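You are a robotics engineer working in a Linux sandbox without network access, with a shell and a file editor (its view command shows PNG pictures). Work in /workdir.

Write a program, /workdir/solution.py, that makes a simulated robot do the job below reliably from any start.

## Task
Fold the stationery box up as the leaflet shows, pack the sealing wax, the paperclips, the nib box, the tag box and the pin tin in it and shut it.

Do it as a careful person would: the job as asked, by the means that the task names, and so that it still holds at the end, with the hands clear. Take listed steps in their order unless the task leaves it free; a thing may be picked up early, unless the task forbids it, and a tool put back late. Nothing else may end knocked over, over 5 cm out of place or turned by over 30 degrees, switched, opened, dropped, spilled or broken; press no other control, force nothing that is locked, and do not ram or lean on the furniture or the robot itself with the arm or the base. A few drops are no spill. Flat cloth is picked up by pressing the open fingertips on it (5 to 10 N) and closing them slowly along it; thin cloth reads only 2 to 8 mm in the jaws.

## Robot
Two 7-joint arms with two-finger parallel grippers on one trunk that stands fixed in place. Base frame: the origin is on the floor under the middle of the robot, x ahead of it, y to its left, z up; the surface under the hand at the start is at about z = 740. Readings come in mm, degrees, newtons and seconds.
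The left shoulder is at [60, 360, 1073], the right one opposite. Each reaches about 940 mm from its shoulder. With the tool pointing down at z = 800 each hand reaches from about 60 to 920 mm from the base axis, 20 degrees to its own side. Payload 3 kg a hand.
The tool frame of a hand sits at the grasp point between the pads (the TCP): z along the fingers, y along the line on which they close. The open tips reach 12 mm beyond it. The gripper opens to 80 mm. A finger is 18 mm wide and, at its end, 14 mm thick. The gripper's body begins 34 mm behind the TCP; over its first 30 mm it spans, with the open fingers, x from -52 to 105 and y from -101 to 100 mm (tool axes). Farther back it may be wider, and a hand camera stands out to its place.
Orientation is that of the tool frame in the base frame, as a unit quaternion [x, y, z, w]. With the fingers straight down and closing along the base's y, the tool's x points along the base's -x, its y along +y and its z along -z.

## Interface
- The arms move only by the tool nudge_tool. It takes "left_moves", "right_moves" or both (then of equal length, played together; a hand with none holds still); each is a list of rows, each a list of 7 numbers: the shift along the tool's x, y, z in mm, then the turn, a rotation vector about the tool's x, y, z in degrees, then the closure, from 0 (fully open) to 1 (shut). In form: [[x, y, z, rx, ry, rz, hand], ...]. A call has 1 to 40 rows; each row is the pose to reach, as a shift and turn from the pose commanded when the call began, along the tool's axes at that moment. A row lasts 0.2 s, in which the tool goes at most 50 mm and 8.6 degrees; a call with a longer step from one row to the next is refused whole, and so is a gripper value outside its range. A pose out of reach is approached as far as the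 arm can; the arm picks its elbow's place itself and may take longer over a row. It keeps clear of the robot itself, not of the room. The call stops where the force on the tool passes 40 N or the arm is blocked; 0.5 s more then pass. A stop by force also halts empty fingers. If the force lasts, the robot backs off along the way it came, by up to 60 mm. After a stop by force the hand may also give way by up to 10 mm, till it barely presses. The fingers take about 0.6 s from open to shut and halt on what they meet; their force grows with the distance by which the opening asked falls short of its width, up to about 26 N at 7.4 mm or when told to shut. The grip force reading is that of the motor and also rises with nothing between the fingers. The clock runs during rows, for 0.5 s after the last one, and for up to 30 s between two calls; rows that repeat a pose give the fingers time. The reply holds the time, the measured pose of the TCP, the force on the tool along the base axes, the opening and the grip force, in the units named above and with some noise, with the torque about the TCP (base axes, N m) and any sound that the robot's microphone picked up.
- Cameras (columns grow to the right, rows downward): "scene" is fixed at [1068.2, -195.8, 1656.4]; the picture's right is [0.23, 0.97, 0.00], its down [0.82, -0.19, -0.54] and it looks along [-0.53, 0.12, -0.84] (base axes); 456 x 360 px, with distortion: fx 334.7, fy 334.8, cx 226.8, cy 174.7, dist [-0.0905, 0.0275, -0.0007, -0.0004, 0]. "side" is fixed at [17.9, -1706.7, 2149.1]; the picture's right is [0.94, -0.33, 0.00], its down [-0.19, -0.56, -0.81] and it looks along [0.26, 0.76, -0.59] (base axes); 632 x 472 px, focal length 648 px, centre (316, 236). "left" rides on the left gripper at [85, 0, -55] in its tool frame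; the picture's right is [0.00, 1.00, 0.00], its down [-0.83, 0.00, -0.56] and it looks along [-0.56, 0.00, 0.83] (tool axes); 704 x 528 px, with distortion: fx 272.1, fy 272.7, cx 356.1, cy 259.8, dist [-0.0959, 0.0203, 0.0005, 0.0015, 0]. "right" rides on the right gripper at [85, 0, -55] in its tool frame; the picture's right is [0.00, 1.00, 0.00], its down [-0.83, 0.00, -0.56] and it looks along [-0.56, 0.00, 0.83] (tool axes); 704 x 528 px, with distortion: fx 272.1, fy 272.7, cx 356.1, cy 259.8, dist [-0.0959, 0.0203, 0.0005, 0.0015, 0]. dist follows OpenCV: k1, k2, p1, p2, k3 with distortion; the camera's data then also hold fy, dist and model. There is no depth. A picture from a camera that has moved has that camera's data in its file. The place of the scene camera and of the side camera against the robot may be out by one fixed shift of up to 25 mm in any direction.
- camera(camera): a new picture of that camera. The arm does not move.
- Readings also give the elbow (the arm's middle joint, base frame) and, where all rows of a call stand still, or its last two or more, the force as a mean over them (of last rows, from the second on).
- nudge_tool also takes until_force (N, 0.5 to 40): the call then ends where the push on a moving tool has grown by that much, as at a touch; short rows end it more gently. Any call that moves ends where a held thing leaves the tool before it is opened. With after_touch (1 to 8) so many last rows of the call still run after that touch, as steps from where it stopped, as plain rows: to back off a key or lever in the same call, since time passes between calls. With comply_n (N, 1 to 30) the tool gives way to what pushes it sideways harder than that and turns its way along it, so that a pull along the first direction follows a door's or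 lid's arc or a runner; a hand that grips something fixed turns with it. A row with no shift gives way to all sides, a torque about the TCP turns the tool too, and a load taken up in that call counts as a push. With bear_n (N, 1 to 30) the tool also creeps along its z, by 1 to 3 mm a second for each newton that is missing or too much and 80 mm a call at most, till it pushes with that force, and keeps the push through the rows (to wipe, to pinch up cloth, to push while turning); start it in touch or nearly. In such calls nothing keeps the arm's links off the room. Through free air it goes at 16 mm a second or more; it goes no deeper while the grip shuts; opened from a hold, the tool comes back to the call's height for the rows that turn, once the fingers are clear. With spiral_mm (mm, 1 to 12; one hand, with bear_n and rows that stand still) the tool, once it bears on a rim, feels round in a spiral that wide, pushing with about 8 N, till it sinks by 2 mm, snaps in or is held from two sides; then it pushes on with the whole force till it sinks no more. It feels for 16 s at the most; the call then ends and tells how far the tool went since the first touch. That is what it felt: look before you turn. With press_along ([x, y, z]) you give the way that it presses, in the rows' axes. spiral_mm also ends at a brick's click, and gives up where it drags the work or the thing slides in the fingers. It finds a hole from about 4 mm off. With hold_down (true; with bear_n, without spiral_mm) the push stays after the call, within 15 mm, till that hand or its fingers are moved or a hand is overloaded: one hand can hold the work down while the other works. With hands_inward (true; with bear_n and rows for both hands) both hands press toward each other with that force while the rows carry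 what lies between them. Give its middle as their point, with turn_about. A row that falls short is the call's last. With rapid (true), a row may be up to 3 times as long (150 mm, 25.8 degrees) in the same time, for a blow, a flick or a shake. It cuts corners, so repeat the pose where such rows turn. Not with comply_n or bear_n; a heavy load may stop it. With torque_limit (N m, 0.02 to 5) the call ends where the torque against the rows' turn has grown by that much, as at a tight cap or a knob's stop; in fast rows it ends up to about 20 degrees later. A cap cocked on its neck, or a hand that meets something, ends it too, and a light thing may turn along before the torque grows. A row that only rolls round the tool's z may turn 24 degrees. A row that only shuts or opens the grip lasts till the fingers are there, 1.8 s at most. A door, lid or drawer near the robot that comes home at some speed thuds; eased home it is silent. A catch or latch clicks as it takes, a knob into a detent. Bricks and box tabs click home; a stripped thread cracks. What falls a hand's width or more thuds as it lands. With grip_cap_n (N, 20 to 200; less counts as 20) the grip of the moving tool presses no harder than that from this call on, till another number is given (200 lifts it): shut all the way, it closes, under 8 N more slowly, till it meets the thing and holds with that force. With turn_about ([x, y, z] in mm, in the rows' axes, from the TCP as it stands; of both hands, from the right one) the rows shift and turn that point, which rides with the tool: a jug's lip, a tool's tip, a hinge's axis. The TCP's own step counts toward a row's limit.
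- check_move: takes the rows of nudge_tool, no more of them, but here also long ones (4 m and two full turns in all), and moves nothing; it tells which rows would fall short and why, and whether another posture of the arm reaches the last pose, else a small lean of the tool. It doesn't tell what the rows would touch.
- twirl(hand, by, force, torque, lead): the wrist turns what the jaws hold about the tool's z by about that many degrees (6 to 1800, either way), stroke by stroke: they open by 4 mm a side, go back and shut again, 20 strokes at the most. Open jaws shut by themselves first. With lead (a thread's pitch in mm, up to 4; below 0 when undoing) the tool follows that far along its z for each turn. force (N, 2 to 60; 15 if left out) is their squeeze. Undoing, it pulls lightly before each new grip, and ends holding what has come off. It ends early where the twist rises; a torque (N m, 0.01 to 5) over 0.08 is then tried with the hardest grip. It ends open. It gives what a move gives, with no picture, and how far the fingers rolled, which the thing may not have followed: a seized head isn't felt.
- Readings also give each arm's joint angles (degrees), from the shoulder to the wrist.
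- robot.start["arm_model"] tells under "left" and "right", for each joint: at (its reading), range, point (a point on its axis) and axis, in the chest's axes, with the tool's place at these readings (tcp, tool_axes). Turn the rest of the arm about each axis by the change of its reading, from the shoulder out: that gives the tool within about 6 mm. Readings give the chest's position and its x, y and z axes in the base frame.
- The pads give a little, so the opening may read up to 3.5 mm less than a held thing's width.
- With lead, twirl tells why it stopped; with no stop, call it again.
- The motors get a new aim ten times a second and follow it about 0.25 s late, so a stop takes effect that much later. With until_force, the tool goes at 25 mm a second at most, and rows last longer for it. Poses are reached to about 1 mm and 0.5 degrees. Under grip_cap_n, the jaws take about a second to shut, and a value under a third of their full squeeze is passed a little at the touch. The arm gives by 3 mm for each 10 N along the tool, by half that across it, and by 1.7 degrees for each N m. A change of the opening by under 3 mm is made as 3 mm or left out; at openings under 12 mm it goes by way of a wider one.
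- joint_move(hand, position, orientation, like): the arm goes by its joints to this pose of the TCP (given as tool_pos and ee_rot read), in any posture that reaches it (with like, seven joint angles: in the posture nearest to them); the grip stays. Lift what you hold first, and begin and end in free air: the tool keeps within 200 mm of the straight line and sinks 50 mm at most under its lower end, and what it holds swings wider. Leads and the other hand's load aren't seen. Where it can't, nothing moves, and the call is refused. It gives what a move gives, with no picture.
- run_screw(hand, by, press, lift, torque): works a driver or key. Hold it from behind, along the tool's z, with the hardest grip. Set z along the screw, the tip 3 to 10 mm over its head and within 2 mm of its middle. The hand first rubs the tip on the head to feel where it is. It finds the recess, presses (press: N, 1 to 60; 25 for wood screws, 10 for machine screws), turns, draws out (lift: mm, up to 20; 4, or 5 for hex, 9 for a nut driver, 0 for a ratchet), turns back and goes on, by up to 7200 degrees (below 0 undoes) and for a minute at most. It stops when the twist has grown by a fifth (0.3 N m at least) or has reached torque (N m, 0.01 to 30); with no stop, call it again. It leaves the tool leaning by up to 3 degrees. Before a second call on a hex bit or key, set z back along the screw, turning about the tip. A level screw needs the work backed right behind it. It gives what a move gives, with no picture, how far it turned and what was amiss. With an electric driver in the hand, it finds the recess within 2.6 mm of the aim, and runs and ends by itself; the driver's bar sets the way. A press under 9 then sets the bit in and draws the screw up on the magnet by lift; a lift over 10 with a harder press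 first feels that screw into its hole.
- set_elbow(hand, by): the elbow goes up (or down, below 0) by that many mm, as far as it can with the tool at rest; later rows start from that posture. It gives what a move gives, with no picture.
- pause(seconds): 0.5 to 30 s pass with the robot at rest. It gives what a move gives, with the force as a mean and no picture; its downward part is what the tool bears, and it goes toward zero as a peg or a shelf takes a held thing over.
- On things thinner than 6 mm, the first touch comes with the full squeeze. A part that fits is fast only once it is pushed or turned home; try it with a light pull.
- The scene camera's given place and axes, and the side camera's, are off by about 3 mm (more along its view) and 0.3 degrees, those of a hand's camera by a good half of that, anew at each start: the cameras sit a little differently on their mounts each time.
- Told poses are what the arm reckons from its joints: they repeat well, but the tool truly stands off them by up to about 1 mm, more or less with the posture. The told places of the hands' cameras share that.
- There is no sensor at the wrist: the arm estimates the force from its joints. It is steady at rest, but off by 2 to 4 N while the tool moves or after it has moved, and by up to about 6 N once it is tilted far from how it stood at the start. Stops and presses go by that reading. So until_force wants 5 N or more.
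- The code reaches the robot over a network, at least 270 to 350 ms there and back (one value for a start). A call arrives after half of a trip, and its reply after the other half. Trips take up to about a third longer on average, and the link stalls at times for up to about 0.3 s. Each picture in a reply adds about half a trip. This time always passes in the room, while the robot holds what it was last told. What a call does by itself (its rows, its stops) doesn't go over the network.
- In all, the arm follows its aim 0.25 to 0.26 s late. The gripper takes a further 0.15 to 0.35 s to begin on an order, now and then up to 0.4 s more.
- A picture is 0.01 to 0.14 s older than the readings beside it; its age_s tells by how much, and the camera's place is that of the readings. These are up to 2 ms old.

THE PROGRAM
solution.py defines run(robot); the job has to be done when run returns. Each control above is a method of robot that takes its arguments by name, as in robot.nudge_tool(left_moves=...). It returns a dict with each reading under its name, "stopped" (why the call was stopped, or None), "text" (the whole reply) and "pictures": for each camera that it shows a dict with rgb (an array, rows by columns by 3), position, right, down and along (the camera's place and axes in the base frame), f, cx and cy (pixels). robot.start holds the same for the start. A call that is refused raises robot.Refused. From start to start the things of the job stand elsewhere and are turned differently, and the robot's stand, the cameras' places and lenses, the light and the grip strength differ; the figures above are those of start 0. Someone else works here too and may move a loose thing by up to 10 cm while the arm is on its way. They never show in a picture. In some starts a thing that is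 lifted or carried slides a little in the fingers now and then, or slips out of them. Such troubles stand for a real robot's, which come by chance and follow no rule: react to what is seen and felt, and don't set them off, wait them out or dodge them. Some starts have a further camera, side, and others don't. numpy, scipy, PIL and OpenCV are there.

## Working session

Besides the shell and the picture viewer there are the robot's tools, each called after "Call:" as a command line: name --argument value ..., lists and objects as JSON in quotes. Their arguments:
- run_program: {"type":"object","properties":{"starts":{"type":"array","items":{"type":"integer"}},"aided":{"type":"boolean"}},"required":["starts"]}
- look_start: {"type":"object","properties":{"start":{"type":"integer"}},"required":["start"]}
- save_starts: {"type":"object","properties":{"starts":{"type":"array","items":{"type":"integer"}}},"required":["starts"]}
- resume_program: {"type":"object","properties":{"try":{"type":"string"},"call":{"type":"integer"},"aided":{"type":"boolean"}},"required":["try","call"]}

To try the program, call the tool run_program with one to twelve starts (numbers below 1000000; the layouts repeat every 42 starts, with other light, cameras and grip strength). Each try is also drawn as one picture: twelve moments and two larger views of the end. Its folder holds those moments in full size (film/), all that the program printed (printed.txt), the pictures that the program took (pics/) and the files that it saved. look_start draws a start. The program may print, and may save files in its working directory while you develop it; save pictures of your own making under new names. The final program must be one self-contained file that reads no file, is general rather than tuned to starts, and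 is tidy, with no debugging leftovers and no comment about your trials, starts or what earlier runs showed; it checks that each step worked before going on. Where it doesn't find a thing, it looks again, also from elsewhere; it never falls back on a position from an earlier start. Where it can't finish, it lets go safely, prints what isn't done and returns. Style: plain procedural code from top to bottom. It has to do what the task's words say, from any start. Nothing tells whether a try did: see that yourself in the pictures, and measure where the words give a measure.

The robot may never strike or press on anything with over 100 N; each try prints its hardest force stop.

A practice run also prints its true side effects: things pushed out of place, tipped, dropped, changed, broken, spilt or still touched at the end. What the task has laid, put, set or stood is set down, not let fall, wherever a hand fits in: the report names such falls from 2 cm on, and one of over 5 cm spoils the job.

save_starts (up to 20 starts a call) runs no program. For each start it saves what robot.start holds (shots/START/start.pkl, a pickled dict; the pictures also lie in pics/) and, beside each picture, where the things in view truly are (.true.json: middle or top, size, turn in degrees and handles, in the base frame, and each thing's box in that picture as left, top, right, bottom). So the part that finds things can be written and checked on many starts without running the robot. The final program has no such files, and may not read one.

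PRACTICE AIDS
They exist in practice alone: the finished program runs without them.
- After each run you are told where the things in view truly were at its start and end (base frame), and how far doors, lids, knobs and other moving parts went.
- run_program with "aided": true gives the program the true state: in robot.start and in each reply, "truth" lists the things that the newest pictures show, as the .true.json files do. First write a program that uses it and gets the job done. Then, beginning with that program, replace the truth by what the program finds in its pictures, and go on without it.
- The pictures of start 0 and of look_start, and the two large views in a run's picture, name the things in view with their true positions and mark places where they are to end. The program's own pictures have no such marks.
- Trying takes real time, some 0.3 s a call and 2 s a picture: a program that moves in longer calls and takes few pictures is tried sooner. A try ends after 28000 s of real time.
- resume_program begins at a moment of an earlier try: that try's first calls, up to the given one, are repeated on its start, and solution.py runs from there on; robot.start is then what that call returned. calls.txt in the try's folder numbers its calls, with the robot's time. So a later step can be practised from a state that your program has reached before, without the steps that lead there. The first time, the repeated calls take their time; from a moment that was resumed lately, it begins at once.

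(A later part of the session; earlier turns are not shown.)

```bash
cd /workdir && ls runs/096_start149/ runs/096_start149/film; cat src/10_model.py src/20_vision.py
```

```text
runs/096_start149/:
calls.txt
film
film.png
joints.txt
log.txt
looks.pkl
pics
printed.txt
solution.py
states.pkl

runs/096_start149/film:
00_0s.png
01_20s.png
02_42s.png
03_65s.png
04_83s.png
05_112s.png
06_133s.png
07_168s.png
08_200s.png
09_235s.png
10_300s.png
11_342s.png
"""Folds the stationery box, packs the five things in it and shuts it.

The hand cameras find the table, the blank and the things. Things that lie in
the way are put aside and the blank is slid square in front of the robot. One
hand then holds the card while the other folds it. Card springs back, so each
crease is bent further than it is to stand. After every step both cameras
measure the box again, and a step that did not take is repeated.

Box frame: the origin is on the table under the middle of the box's floor, y
runs toward the lid and z up. Lengths are in mm, angles in degrees.
"""
from collections import namedtuple
from contextlib import suppress
from functools import partial
from itertools import product
from types import SimpleNamespace

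import cv2
import numpy as np
from scipy import ndimage
from scipy.spatial import ConvexHull
from scipy.spatial.transform import Rotation

EX, EY, UP = np.eye(3)
SIDE_OF = {'left': 1, 'right': -1}
TABLE = 740.0
CARD = 2.8

# Hinge lines and panel lengths of the flat blank.
SIDE_X, SIDE_LENGTH = 96.5, 48.5
EAR_Y = 78.1
WALL_Y, WALL_LENGTH = 81.5, 48.1
ROLL_WIDTH = 6.7
LID_LENGTH = 153.2
WING_X, WING_LENGTH = 92.0, 40.0
FLAP_Y, FLAP_LENGTH = 282.7, 40.3

# name: parent, a point of the hinge, the way out from the hinge, outline.
# Names that end in + or - are the mirrored panels at positive and negative x.
PANELS = {
    'floor': (None, (0, 0), (0, 1), [(96.5, -81.5), (96.5, 81.5)]),
    'front': ('floor', (0, -81.5), (0, -1), [(97, -81.5), (97, -129.7)]),
    'roll': ('front', (0, -129.7), (0, -1), [(95, -129.7), (95, -136.4)]),
    'inner': ('roll', (0, -136.4), (0, -1), [(94, -136.4), (91, -182.5)]),
    'back': ('floor', (0, 81.5), (0, 1), [(97, 81.5), (97, 129.5)]),
    'lid': ('back', (0, 129.5), (0, 1), [(92, 129.5), (92, 282.7)]),
    'flap': ('lid', (0, 282.7), (0, 1), [(87, 282.7), (75.5, 323)]),
    'side+': ('floor', (96.5, 0), (1, 0),
              [(96.5, -78.1), (145, -78.1), (145, 78.1), (96.5, 78.1)]),
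    'front ear+': ('side+', (0, -78.1), (0, -1),
                   [(99, -78.1), (143, -78.1), (143, -119), (133, -138), (100, -138)]),
    'back ear+': ('side+', (0, 78.1), (0, 1),
                  [(99, 78.1), (143, 78.1), (143, 115), (133, 134), (100, 134)]),
    'tab+': ('inner', (0, -182.5), (0, -1),
             [(35, -182.5), (71, -182.5), (70, -185.5), (36, -185.5)]),
    'wing+': ('lid', (92, 0), (1, 0),
              [(92, 136), (101, 139), (110, 146), (120, 158), (132, 180), (132, 261), (92, 276)]),
}

# name: length, width, height.
THINGS = {
    'sealing wax': (90, 40, 18),
    'paperclips': (60, 40, 20),
    'nib box': (55, 36, 18),
    'tag box': (70, 38, 18),
    'pin tin': (44, 44, 20),
}

# The hand in its own axes: a finger's corners from its pad, and the spans of palm and camera.
FINGER = ((9, 0, 12), (9, 14, 12), (10.5, 23, -17), (10.5, 26, -36), (10.5, 0, -36))
BLOCKS = (((-21, 21), (-101, 101), (-36, -60)), ((-52, 105), (-30, 30), (-49, -80)))

Pose = namedtuple('Pose', 'position axes width')
Grip = namedtuple('Grip', 'score room size pose')

job = SimpleNamespace()


class Trouble(Exception):
    """A step did not go as it should."""


class Slip(Trouble):
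    """A move ended because the fingers lost their hold."""


# ---------------------------------------------------------------- geometry

def vec(*values):
    return np.array(values, float)


def unit(v):
    return v / np.linalg.norm(v)


def cos_sin(angle):
    return np.cos(np.radians(angle)), np.sin(np.radians(angle))


def turn(axis, angle):
    return cv2.Rodrigues(np.radians(angle) * np.array(axis, float))[0]


def panel_name(kind, out):
    return kind + ('+' if out[0] > 0 else '-')


def all_panels():
    """The panels of the whole blank: name, parent, hinge point, hinge axis, corners."""
    panels = []
    for name, (parent, hinge, out, outline) in PANELS.items():
        paired = name.endswith('+')
        if not paired:
            outline = outline + [(-x, y) for x, y in outline]
        for sign, mark in ((1, '+'), (-1, '-'))[:1 + paired]:
            corners = np.array([(sign * x, y, z) for x, y in outline for z in (0, CARD)])
            panels.append((name.replace('+', mark), parent and parent.replace('+', mark),
                           vec(sign * hinge[0], hinge[1], CARD / 2),
                           np.cross(vec(sign * out[0], out[1], 0), UP), corners))
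    return panels


BLANK = all_panels()


def frame_of(state):
    """The origin and axes of the box, or the middle and axes of a thing."""
    axes = turn(UP, state['yaw']) @ turn(EY, state.get('pitch', 0)) @ turn(EX, state.get('bank', 0))
    return vec(state['x'], state['y'], TABLE + state.get('z', 0)), axes


def in_base(state, points):
    origin, axes = frame_of(state)
    return origin + np.array(points) @ axes.T


def in_box(points):
    origin, axes = frame_of(job.box)
    return (points - origin) @ axes


def solids_of(name, state):
    """The corners, in the base frame, of the convex solids that make up the box or a thing."""
    if name in THINGS:
        if name == 'pin tin':
            outline = [cos_sin(angle) for angle in range(0, 360, 15)]
        else:
            outline = [(1, 1), (1, -1), (-1, -1), (-1, 1)]
        return [in_base(state, [vec(x, y, z) * THINGS[name] / 2 for x, y in outline for z in (-1, 1)])]
    frames, solids = {None: frame_of(state)}, []
    for panel, parent, hinge, axis, corners in BLANK:
        origin, axes = frames[parent]
        folded = axes @ turn(axis, state.get(panel, 0))
        frames[panel] = origin + (axes - folded) @ hinge, folded
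        solids.append(frames[panel][0] + corners @ folded.T)
    return solids


def hand_solids(pose):
    """The corners of the two fingers, the palm and the camera."""
    fingers = [[(front * x, side * (pose.width / 2 + y), z) for x, y, z in FINGER for front in (-1, 1)]
               for side in (-1, 1)]
    blocks = [list(product(*spans)) for spans in BLOCKS]
    return [pose.position + np.array(solid) @ pose.axes.T for solid in fingers + blocks]


def room_between(solids, obstacles):
    """How far the solids keep at least from the obstacles' hulls; below 0 if they overlap."""
    def beyond(one, another):
        planes = another.equations
        return (one.points @ planes[:, :3].T + planes[:, 3]).min(axis=0).max()

    return min(max(beyond(hull, obstacle), beyond(obstacle, hull))
               for hull in map(ConvexHull, solids) for obstacle in obstacles)

# ------------------------------------------------------------------ vision

NEAREST = 10
BOX_STEPS = {'x': 8, 'y': 8, 'yaw': 3}
FLAT_STEPS = {'x': 6, 'y': 6, 'yaw': 14}
TUMBLED_STEPS = {**FLAT_STEPS, 'z': 6, 'pitch': 14, 'bank': 14}
FINE_SCALES = 1, 0.5, 0.25, 0.1
CELL = 5
GRID = np.stack(np.meshgrid(np.arange(250., 1100, CELL), np.arange(-750., 950, CELL), TABLE,
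                            indexing='ij'), -1)[:, :, 0]


def table_tint(tint):
    """The commonest colour among the teal pixels."""
    teal = tint[(tint[:, 0] < -0.1) & (tint[:, 1] > tint[:, 0] + 0.03)]
    if len(teal) < 1000:
        raise Trouble('the table is not in view')
    middle = np.median(teal, 0)
    for _ in range(5):
        middle = np.median(teal[np.linalg.norm(teal - middle, axis=1) < 0.15], 0)
    return middle


def make_view(hand, picture, pose):
    """A hand camera's picture without distortion, sorted by colour relative to the table's."""
    lens = np.array([[picture['f'], 0, picture['cx']],
                     [0, picture.get('fy', picture['f']), picture['cy']], [0, 0, 1]])
    rgb = cv2.undistort(np.asarray(picture['rgb'], np.float32), lens,
                        np.array(picture.get('dist', np.zeros(5)), float))
    view = SimpleNamespace(hand=hand, lens=lens, shape=rgb.shape[:2], position=vec(*picture['position']),
                           axes=np.array([picture[key] for key in ('right', 'down', 'along')], float))
    view.clear = cv2.dilate(silhouette(view, hand_solids(pose)[:3]), None, iterations=7) == 0

    logs = np.log(cv2.GaussianBlur(rgb, (0, 0), 1) + 4)
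    tint = logs[..., [0, 2]] - logs[..., [1]]
    if hand not in job.table_tint:
        job.table_tint[hand] = table_tint(tint[view.clear])
    red, blue = np.moveaxis(tint - job.table_tint[hand], -1, 0)
    colours = {
        'table': np.hypot(red, blue) < 0.15,
        'box': (abs(red - 0.68) < 0.23) & (blue + 0.53 * red < 0.13) & (blue + 2 * red > 0.62),
        'sealing wax': (red > 0.85) & (abs(blue + 0.07 * red) < 0.14),
        'paperclips': (red < 0.25) & (blue < -0.17),
        'nib box': (red > 0.3) & (blue < -0.6) & (blue + 2 * red < 0.55),
        'tag box': (red < 0.25) & (blue > 0.3),
        'pin tin': (red > 0.45) & (blue > 0.25),
    }
    colours['bare'] = (~np.any(list(colours.values()), axis=0) & (np.hypot(red, blue) > 0.26)
                       & ~ndimage.binary_dilation(colours['table'] | colours['box']))
    view.colours = {name: mask & view.clear for name, mask in colours.items()}
    balanced = (rgb + 4) / np.exp(np.insert(job.table_tint[hand], 1, 0))
    view.contrast = cv2.GaussianBlur(balanced, (0, 0), 0.7).std(axis=2)
    return view


def take_view(hand):
    return make_view(hand, job.robot.camera(camera=hand)['pictures'][hand], measured(hand))


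def in_camera(view, points, state=None):
    """Base-frame points in a camera's axes. Keys (hand, 0..5) hold the error of its mount."""
    mount = [(state or {}).get((view.hand, k), job.mount.get((view.hand, k), 0.)) for k in range(6)]
    return ((points - view.position) @ view.axes.T - mount[:3]) @ turn(mount[3:], 0.1)


def pixels_of(view, seen):
    return seen[..., :2] / np.maximum(seen[..., 2:], NEAREST) * np.diag(view.lens)[:2] + view.lens[:2, 2]


def sample(image, pixels, order=0):
    return ndimage.map_coordinates(image, [pixels[..., 1], pixels[..., 0]], order=order)


def fill(shape, outlines):
    mask = np.zeros(shape, np.uint8)
    for outline in outlines:
        cv2.fillConvexPoly(mask, cv2.convexHull(np.int32(np.round(outline * 16))), 1, shift=4)
    return mask


def parts_in_front(view, solids, state=None):
    """The solids' corners in the camera's axes, and for each solid the weights on them
    that give the corners of its part in front of the camera."""
    seen = in_camera(view, np.vstack(solids), state)
    depth, single, parts = seen[:, 2] - NEAREST, np.eye(len(seen)), []
    for own in np.split(np.arange(len(seen)), np.cumsum([len(solid) for solid in solids])[:-1]):
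        front, behind = own[depth[own] > 0], own[depth[own] <= 0]
        cuts = [(depth[a] * single[b] - depth[b] * single[a]) / (depth[a] - depth[b])
                for a in front for b in behind]
        if len(front):
            parts.append(np.vstack([single[front], *cuts]))
    return seen, parts


def silhouette(view, solids, state=None):
    seen, parts = parts_in_front(view, solids, state) if solids else (None, [])
    return fill(view.shape, [pixels_of(view, part @ seen) for part in parts])


def box_evidence(view):
    """1 where the picture surely shows card, -1 where it surely shows the table."""
    card, table = (cv2.erode(np.float32(view.colours[name]), None) for name in ('box', 'table'))
    return card - table


def others_than(name):
    return [solids_of(neighbour, state)[0] for neighbour, state in job.things.items()
            if neighbour != name]


def obstacles_to(name):
    """The other things and the panels that stand up."""
    return [ConvexHull(solid) for solid in others_than(name) + solids_of('box', job.box)
            if solid[:, 2].max() > TABLE + 9]


def thing_evidence(view, name, point):
    """How much each pixel speaks for a thing near the point; nothing where the box hides it."""
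    screens = [solid for solid in solids_of('box', job.box)
               if np.prod((np.array([view.position, point]) - solid[0]) @ (solid[1] - solid[0])) < 0]
    bare = view.colours['bare']
    return np.float32(np.select(*zip(
        (silhouette(view, screens) > 0, 0),
        (view.colours[name], 1),
        (bare & (silhouette(view, others_than(name)) > 0), 0.1),
        (bare, 0.7),
        (view.colours['box'] | view.colours['table'], -1),
        (np.any(list(view.colours.values()), axis=0), -0.3))))


def overlap(views, evidence, name, state):
    solids = solids_of(name, state)
    masks = [silhouette(view, solids) for view in views]
    return sum(cv2.mean(image, mask)[0] * cv2.countNonZero(mask)
               for image, mask in zip(evidence, masks))


def climb(score, guesses, steps, scales=(1, 0.5, 0.25)):
    """The state with the highest score that steps from any of the guesses lead to."""
    summits = []
    for state in guesses:
        best = score(state)
        for scale in scales:
            for _ in range(25):
                before = best
                for key, step in steps.items():
                    for change in (scale * step, -scale * step):
                        trial = {**state, key: state[key] + change}
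                        value = score(trial)
                        if value > best + 2:
                            best, state = value, trial
                if best == before:
                    break
        summits.append(state)
    return max(summits, key=score)


def edge_matches(view, state, reach):
    """Points of the box's silhouette, each with the way to the nearest edge in the picture.

    Returns their weights on the panels' corners, their normals and the ways in pixels.
    """
    solids = solids_of('box', state)
    seen, parts = parts_in_front(view, solids, state)
    weights, normals = [np.zeros((0, len(seen)))], [np.zeros((0, 2))]
    for part in parts:
        outline, depths = pixels_of(view, part @ seen), part @ seen[:, 2]
        hull = cv2.convexHull(np.float32(outline), returnPoints=False).ravel()
        for a, b in zip(hull, np.roll(hull, -1)):
            along = outline[b] - outline[a]
            shares = np.linspace(0, 1, int(np.linalg.norm(along) / 3) + 2)[1:-1, None]
            shares = shares[sample(view.clear.view(np.uint8), outline[a] + shares * along) > 0]
            rows = (1 - shares) / depths[a] * part[a] + shares / depths[b] * part[b]
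            weights.append(rows / rows.sum(axis=1, keepdims=True))
            normals.append(np.tile(unit(vec(along[1], -along[0]) + 1e-9), (len(rows), 1)))
    weights, normals = np.vstack(weights), np.vstack(normals)
    points = pixels_of(view, weights @ seen)
    offsets = np.arange(-reach - 4, reach + 4.1, 0.5)
    lines = points[:, None] + offsets[:, None] * normals[:, None]
    card, table = (sample(view.colours[name].view(np.uint8), lines) for name in ('box', 'table'))
    fall = np.maximum(-np.gradient(sample(view.contrast, lines, 1), axis=1), 0)
    strength = fall * np.roll(card, 5, 1) * np.roll(table, -7, 1) * (abs(offsets) <= reach)
    peak = offsets[np.argmax(strength / (reach + abs(offsets)), axis=1)]
    window = fall ** 2 * (abs(offsets - peak[:, None]) <= 1.5) + 1e-9
    ways = window @ offsets / window.sum(axis=1)
    covered = sample(silhouette(view, solids, state), points + 3 * normals)
    keep = (strength.max(axis=1) > 0.2) & (covered == 0)
    return weights[keep], normals[keep], ways[keep]


def along_normals(views, matches, state):
    corners = np.vstack(solids_of('box', state))
    return np.concatenate([
        (pixels_of(view, weights @ in_camera(view, corners, state)) * normals).sum(axis=1)
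        for view, (weights, normals, _) in zip(views, matches)])


def fit_edges(views, state, spreads):
    """Fits the keys of spreads to the box's edges in the views; also tells how many points agree."""
    start, stiffness = state, 1 / np.array(list(spreads.values()), float) ** 2
    for reach in (8, 5, 3, 3):
        matches = [edge_matches(view, state, reach) for view in views]
        ways = np.concatenate([match[2] for match in matches])
        here = along_normals(views, matches, state)
        slopes = np.column_stack([
            10 * (along_normals(views, matches, {**state, key: state[key] + 0.1}) - here)
            for key in spreads])
        gone = np.array([state[key] - start[key] for key in spreads])
        change = np.zeros(len(spreads))
        for _ in range(5):
            trusted = slopes.T / (1 + ((ways - slopes @ change) * 4 / reach) ** 2)
            change = np.linalg.solve(trusted @ slopes + np.diag(stiffness),
                                     trusted @ ways - stiffness * gone)
        state = {**state, **{key: state[key] + step for key, step in zip(spreads, change)}}
    return state, int((abs(ways - slopes @ change) < 1.5).sum())


def from_above(views, colour=None, height=0):
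    """The cells of GRID at which some view shows the colour, or anything, at that height."""
    return np.any([sample(view.colours.get(colour, view.clear).view(np.uint8),
                          pixels_of(view, in_camera(view, GRID + height * UP)))
                   for view in views], axis=0)


def footprint(solids):
    cells = [((solid - GRID[0, 0]) / CELL)[:, 1::-1] for solid in solids]
    return fill(GRID.shape[:2], cells) > 0


def distance_to(cells):
    return CELL * ndimage.distance_transform_edt(~cells) if cells.any() else np.full(cells.shape, 1e3)


def at_points(chart, points):
    """The values that a chart over GRID has under the points."""
    cells = (points - GRID[0, 0])[:, :2].T / CELL
    return ndimage.map_coordinates(chart, cells, order=1, mode='nearest')


def patches(cells):
    """The connected parts of the cells, largest first."""
    labels, _ = ndimage.label(cells)
    return [labels == k + 1 for k in np.argsort(-np.bincount(labels.ravel())[1:])[:6]]


def find_blank(views):
    """Finds the flat blank, and on its outline how the cameras sit on their mounts."""
    card = patches(ndimage.binary_opening(from_above(views, 'box'), iterations=4))
    if not card or card[0].sum() * CELL ** 2 < 60000:
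        raise Trouble('the blank is not in view')
    points = GRID[card[0]]
    long_axis = np.linalg.eigh(np.cov(points.T))[1][:, -1]
    guesses = []
    for to_lid in (long_axis, -long_axis):
        x, y, _ = points.mean(axis=0) - 60 * to_lid
        guesses.append({'x': x, 'y': y, 'yaw': np.degrees(np.arctan2(-to_lid[0], to_lid[1]))})
    covering = partial(overlap, views, [box_evidence(view) for view in views], 'box')
    mount = {(hand, k): 0. for hand in SIDE_OF for k in range(6)}
    state, agreeing = fit_edges(views, {**climb(covering, guesses, BOX_STEPS), **mount},
                                {**dict.fromkeys(BOX_STEPS, 20), **dict.fromkeys(mount, 0.5)})
    if agreeing < 500:
        raise Trouble('the outline of the blank is unclear')
    job.mount = {key: state.pop(key) for key in mount}
    job.box = state


def find_table(views):
    """Charts how far each cell is from the table's edge and from what stands on the table."""
    bare, blank = from_above(views, 'table'), distance_to(footprint(solids_of('box', job.box))) < 12
    flat = patches(ndimage.binary_opening(bare | blank, iterations=2))[0]
    top = footprint([GRID[ndimage.binary_opening(flat & bare)]])
    covered = top & from_above(views) & ~flat
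    job.to_edge = distance_to(~top) - distance_to(top)
    job.to_obstacle = distance_to(ndimage.binary_propagation(
        distance_to(~covered) > 55, mask=ndimage.binary_opening(covered, iterations=4)))


def fit_thing(views, name, guesses, tumbled=False):
    """The state, near one of the guesses, in which the views show the thing; else None.

    If it may have tumbled, it is also tried on top of another thing, on its edge and aslant.
    """
    def propped(trial):
        sunk = solids_of(name, guesses[0])[0][:, 2].min() - solids_of(name, trial)[0][:, 2].min()
        return {**trial, 'z': trial['z'] + max(sunk, 0)}

    def covering(trial):
        return overlap(views, evidence, name, propped(trial))

    evidence = [thing_evidence(view, name, frame_of(guesses[0])[0]) for view in views]
    state = climb(covering, guesses, FLAT_STEPS, FINE_SCALES)
    if tumbled:
        stacked = {**state, 'z': state['z'] + 19}
        on_edge = [{**state, 'bank': 90, 'yaw': yaw} for yaw in (0, 60, 120)]
        aslant = [{**stacked, 'pitch': pitch, 'bank': bank}
                  for pitch in (-45, 0, 45) for bank in (-60, 0, 60)]
        for rivals, steps in (([stacked, *on_edge], FLAT_STEPS), (aslant, TUMBLED_STEPS)):
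            rival = propped(climb(covering, rivals, steps, FINE_SCALES))
            crowded = room_between(solids_of(name, state), obstacles_to(name)) < -4
            state = rival if crowded or covering(rival) > 1.07 * covering(state) else state
    least = 0.5 if name == 'pin tin' else 0.9
    coloured = overlap(views, [np.float32(image > least) for image in evidence], name, state)
    visible = overlap(views, [np.float32(image != 0) for image in evidence], name, state)
    return state if coloured > 0.15 * visible + 10 else None


def find_thing(views, name, tumbled):
    """Where the thing lies, or None. A tin that has turned over shows only bare metal."""
    length, width, tall = THINGS[name]
    cells, free = length * width / CELL ** 2, (job.to_edge > 0) & (job.to_obstacle > 0)
    coloured = ndimage.binary_closing(from_above(views, name, tall) & free, iterations=2)
    spots = [patch for patch in patches(coloured)[:3] if patch.sum() > 0.12 * cells]
    if name == 'pin tin' and name in job.things:
        bare = ndimage.binary_opening(from_above(views, 'bare', tall), np.ones((5, 5)))
        enclosed = bare & ~ndimage.binary_propagation(~free, mask=bare)
        spots += [patch for patch in patches(enclosed) if patch.sum() < 2.5 * cells]
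    for patch in spots:
        x, y, _ = GRID[patch].mean(axis=0)
        z = tall / 2 + CARD * (footprint(solids_of('box', job.box))[patch].mean() > 0.5)
        state = fit_thing(views, name, [{'x': x, 'y': y, 'z': z, 'yaw': yaw} for yaw in (0, 60, 120)],
                          tumbled)
        if state:
            return state
    return None


def find_things(views, names, tumbled=False):
    """Notes where those of the things lie that the views show; returns the others."""
    found = {name: find_thing(views, name, tumbled) for name in names}
    job.things.update({name: state for name, state in found.items() if state})
    return [name for name in names if not found[name]]


def measure_box(views, expected=None):
    """Fits the box's place, and the angles of the back wall and of the panels that have moved.

    A panel keeps its expected angle unless the silhouette speaks against that.
    """
    evidence = [box_evidence(view) for view in views]
    expected = expected or ({'back': job.box['back']} if 'back' in job.box else {})

    def score(state):
        surprise = sum(abs(state[panel] - angle) for panel, angle in expected.items())
        return overlap(views, evidence, 'box', state) - 3 * surprise

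    guesses = [{**job.box, **{panel: part * angle for panel, angle in expected.items()}}
               for part in ((1, 0.6, 0.1) if expected else (1,))]
    panels = dict.fromkeys(expected, 12)
    spreads = {**dict.fromkeys(guesses[0], 1), **dict.fromkeys(BOX_STEPS, 5)}
    state, agreeing = max((fit_edges(views, climb(score, guesses, steps), spreads)
                           for steps in (panels, {**BOX_STEPS, **panels})), key=lambda fit: fit[1])
    if agreeing < 60:
        raise Trouble('the outline of the box is unclear')
    job.box = {**job.box, **{key: state[key] for key in (*BOX_STEPS, *panels)}}


def look(expected=None):
    """Measures the box with both cameras and returns their views."""
    views = [take_view(hand) for hand in SIDE_OF]
    measure_box(views, expected)
    return views
```

```bash
cd /workdir && cat src/30_motion.py src/90_run.py
```

```text
# ------------------------------------------------------------------ motion

TIP = vec(0, 0, 12)
GRIP_FORCE = 25
HOME_POSTURE = vec(5, -4, 10, 133, 0, 51, 15)


def attitude(camera, toward=EX, lean=0):
    """Tool axes with the fingers down and the camera on one side, the hand leaning over."""
    return turn(np.cross(UP, toward), lean) @ np.column_stack([camera, np.cross(camera, UP), -UP])


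def corner(axes, direction, width=0):
    """The corner of the fingertips that lies farthest in a direction."""
    corners = [vec(x, y * (14 + width / 2), 12) for x in (-9, 9) for y in (-1, 1)]
    return max(corners, key=lambda point: direction @ axes @ point)


def touching(point, axes, width=0, part=TIP):
    """The pose that puts a part of the fingers at a point of the box frame."""
    origin, box_axes = frame_of(job.box)
    return Pose(origin + box_axes @ (point - axes @ part), box_axes @ axes, width)


def standing(point, axes, width):
    """The pose that stands the fingertips on the flat card around a point."""
    lowest = (axes @ (corner(axes, -UP, width) - TIP))[2]
    return touching(point + (CARD - lowest) * UP, axes, width)


def raised(pose, by):
    return pose._replace(position=pose.position + by * UP)


def above(pose, height):
    return raised(pose, max(0, TABLE + height - pose.position[2]))


def hand_at(end):
    """The hand on whose side an end of the box lies."""
    return 'left' if (frame_of(job.box)[1] @ end)[1] > 0 else 'right'


def near_side():
    return -EX * np.sign(frame_of(job.box)[1][0, 0])


def measured(hand):
    return Pose(vec(*job.reply[hand + '_tool_pos']),
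                Rotation.from_quat(job.reply[hand + '_ee_rot']).as_matrix(),
                job.reply[hand + '_grip_width'])


def sync(*hands):
    """Takes the measured poses as the commanded ones; the hands must be free of load."""
    for hand in hands:
        job.aim[hand] = measured(hand)._replace(width=job.aim[hand].width)


def poses_along(hand, path, step):
    """Poses about a step apart along the path. Quick moves ease into each of its poses.

    In a half turn the camera goes round the outside, as the wrist cannot turn it inward.
    """
    poses, start = [], job.aim[hand]
    for end in path:
        way = end.position - start.position
        twist = Rotation.from_matrix(end.axes @ start.axes.T).as_rotvec(degrees=True)
        halfway = turn(twist, 0.5) @ start.axes
        if np.linalg.norm(twist) > 120 and SIDE_OF[hand] * halfway[1, 0] < -0.5:
            twist -= 360 * unit(twist)
        count = int(max(np.linalg.norm(way) / step, np.linalg.norm(twist) / min(step, 8))) + 1
        paces = [1] * count
        if step >= 15 and np.linalg.norm(way) > 5:
            paces[-1:] = 0.55, 0.27, 0.13, 0.05
        poses += [Pose(start.position + part * way, turn(twist, part) @ start.axes, end.width)
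                  for part in np.cumsum(paces) / count]
        start = end
    return poses


def row_to(pose, start):
    shift = start.axes.T @ (pose.position - start.position)
    twist = Rotation.from_matrix(start.axes.T @ pose.axes).as_rotvec(degrees=True)
    return [float(value) for value in (*shift, *twist, max(1 - pose.width / 80, 0))]


def move_both(paths, step=44, rest=0, **options):
    """Moves the hands along their paths; returns whether a touch that was felt for ended it."""
    tracks = {hand: poses_along(hand, path, step) for hand, path in paths.items()}
    count = max(map(len, tracks.values())) + rest
    for first in range(0, count, 40):
        part = {hand: (poses + count * poses[-1:])[first:min(first + 40, count)]
                for hand, poses in tracks.items()}
        rows = {hand + '_moves': [row_to(pose, job.aim[hand]) for pose in poses]
                for hand, poses in part.items()}
        try:
            job.reply = job.robot.nudge_tool(**rows, **options)
        except job.robot.Refused as refusal:
            raise Trouble(refusal) from None
        job.aim.update({hand: poses[-1] for hand, poses in part.items()})
        job.clicks += job.reply['text'].count('click')
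        why = job.reply['stopped'] or ('out of reach' if 'out of reach' in job.reply['text'] else '')
        if why:
            sync(*SIDE_OF)
            if 'as much as was asked' in why:
                return True
            wait(1)
            raise (Slip if 'left the tool' in why else Trouble)(why)
    return False


def move(hand, *path, **options):
    return move_both({hand: path}, **options)


def squeeze(hand, pose, **options):
    """Moves a hand that has card in its fingers while the other hand holds the box down.

    Card that gives way ends the move and the other hand's push, so both are taken up again.
    """
    holding = job.aim[other(hand)]
    for _ in range(4):
        try:
            return move(hand, pose, **options)
        except Slip:
            move(other(hand), holding, step=1.5)
    raise Trouble('the fingers keep losing their hold')


def set_width(hand, width):
    """Opens or shuts the fingers, going on if springy card ends the call early."""
    for _ in range(3):
        try:
            move(hand, job.aim[hand]._replace(width=width), rest=3)
            return measured(hand).width
        except Trouble:
            continue
    raise Trouble('the fingers are blocked')


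def wait(seconds):
    job.reply = job.robot.pause(seconds=seconds)
    job.clicks += job.reply['text'].count('click')


def attempt(action, *arguments):
    """Does a step and tells whether it ran to its end."""
    try:
        action(*arguments)
    except Trouble as trouble:
        print(f'A step broke off: {trouble}.')
        return False
    return True


def press(hand, pose, force):
    """Sets the fingertips down gently and leaves them pressing with about that force."""
    move(hand, raised(pose, 4), step=30, rest=1)
    sync(hand)
    unloaded, depth = job.reply[hand + '_force'][2], force / 2.5
    for _ in range(3):
        move(hand, raised(pose, -depth), step=1.5, rest=1)
        missing = force - (job.reply[hand + '_force'][2] - unloaded)
        if abs(missing) < 3:
            break
        depth += np.clip(missing / 2.4, -4, 4)
    if abs(measured(hand).position[2] - pose.position[2]) > 4:
        raise Trouble('the fingers did not land on the card')


def lower(hand, pose):
    """Comes down to the pose, feeling for what is in the way; tells how far it stayed over it."""
    move(hand, raised(pose, 5), step=5, until_force=11)
    move(hand, pose, step=2, until_force=11)
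    return job.aim[hand].position[2] - pose.position[2]


def let_go(hand):
    set_width(hand, measured(hand).width + 7)
    move(hand, raised(job.aim[hand], 30), step=8)


def release(hand):
    """Lets go of the card, or sets a thing down on what lies under it, if the hand holds either."""
    if job.aim[hand].width == 0 and measured(hand).width > 1.5:
        if measured(hand).width > 14:
            lower(hand, raised(job.aim[hand], TABLE + 16 - job.aim[hand].position[2]))
        let_go(hand)


def other(hand):
    return 'left' if hand == 'right' else 'right'


def home_of(hand, clear_of=None):
    """A pose from which the camera overlooks the work, out of the way of the other hand's pose."""
    side = SIDE_OF[hand]
    out = max(230, side * clear_of.position[1] + 350) if clear_of else 230
    return Pose(vec(540, side * out, TABLE + 265), attitude(-EX), 80)


def over_the_box():
    return np.vstack(solids_of('box', job.box))[:, 2].max() - TABLE + 35


def passing_height(start, end):
    """A height at which the fingers, and a thing in them, pass over the box on this way."""
    corners = np.vstack(solids_of('box', job.box))
    gaps = np.linalg.norm((corners[:, None] - np.linspace(start, end, 20))[..., :2], axis=2)
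    return corners[gaps.min(axis=1) < 125, 2].max(initial=TABLE + 20) - TABLE + 35


def go_home():
    """Empties the hands and lifts them clear to their homes; a hand far out comes in last."""
    for hand in SIDE_OF:
        release(hand)
    for rise in (max(130, over_the_box()), 230, 265):
        high = {hand: above(job.aim[hand], rise) for hand in SIDE_OF}
        try:
            move_both({hand: [pose] if abs(pose.position[1]) > 300 else [pose, home_of(hand)]
                       for hand, pose in high.items()})
            move_both({hand: [home_of(hand)] for hand in SIDE_OF})
            break
        except Trouble:
            continue
    else:
        raise Trouble('the hands cannot get clear')
    for hand in SIDE_OF:
        if np.abs(job.reply[hand + '_joint angles'] - HOME_POSTURE).max() > 25:
            job.reply = job.robot.joint_move(
                hand=hand, position=home_of(hand).position.tolist(), like=HOME_POSTURE.tolist(),
                orientation=Rotation.from_matrix(home_of(hand).axes).as_quat().tolist())
    sync(*SIDE_OF)


def hover(poses):
    """Brings the hands over their poses and makes sure that the box is still under them."""
    move_both({hand: [above(pose, 100)] for hand, pose in poses.items()})
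    sync(*poses)
    before = frame_of(job.box)[0]
    look()
    if np.linalg.norm(frame_of(job.box)[0] - before) > 15:
        raise Trouble('the box has moved')


# ------------------------------------------------------------------ the job

def begin(robot):
    job.robot, job.reply = robot, robot.start
    job.aim = {hand: measured(hand) for hand in SIDE_OF}
    job.table_tint, job.mount, job.things, job.packed = {}, {}, {}, set()
    job.clicks, job.rolled, job.least_room = 0, False, -CARD_GIVES
    job.box = dict.fromkeys(BOX_STEPS, 0)
    move_both({hand: [job.aim[hand]] for hand in SIDE_OF}, grip_cap_n=GRIP_FORCE)


def run(robot):
    begin(robot)
    stages = {'finding the things': find_everything, 'placing the blank': place_blank,
              'folding the box': fold_box, 'packing it': pack_things, 'shutting it': shut_box}
    try:
        for what, stage in list(stages.items()):
            stage()
            del stages[what]
        print('The box is folded, packed and shut.')
    except (Trouble, robot.Refused) as trouble:
        print(f"Stopped, because {trouble}. Not done: {', '.join(stages)}.")
        with suppress(Trouble, robot.Refused):
            go_home()
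```

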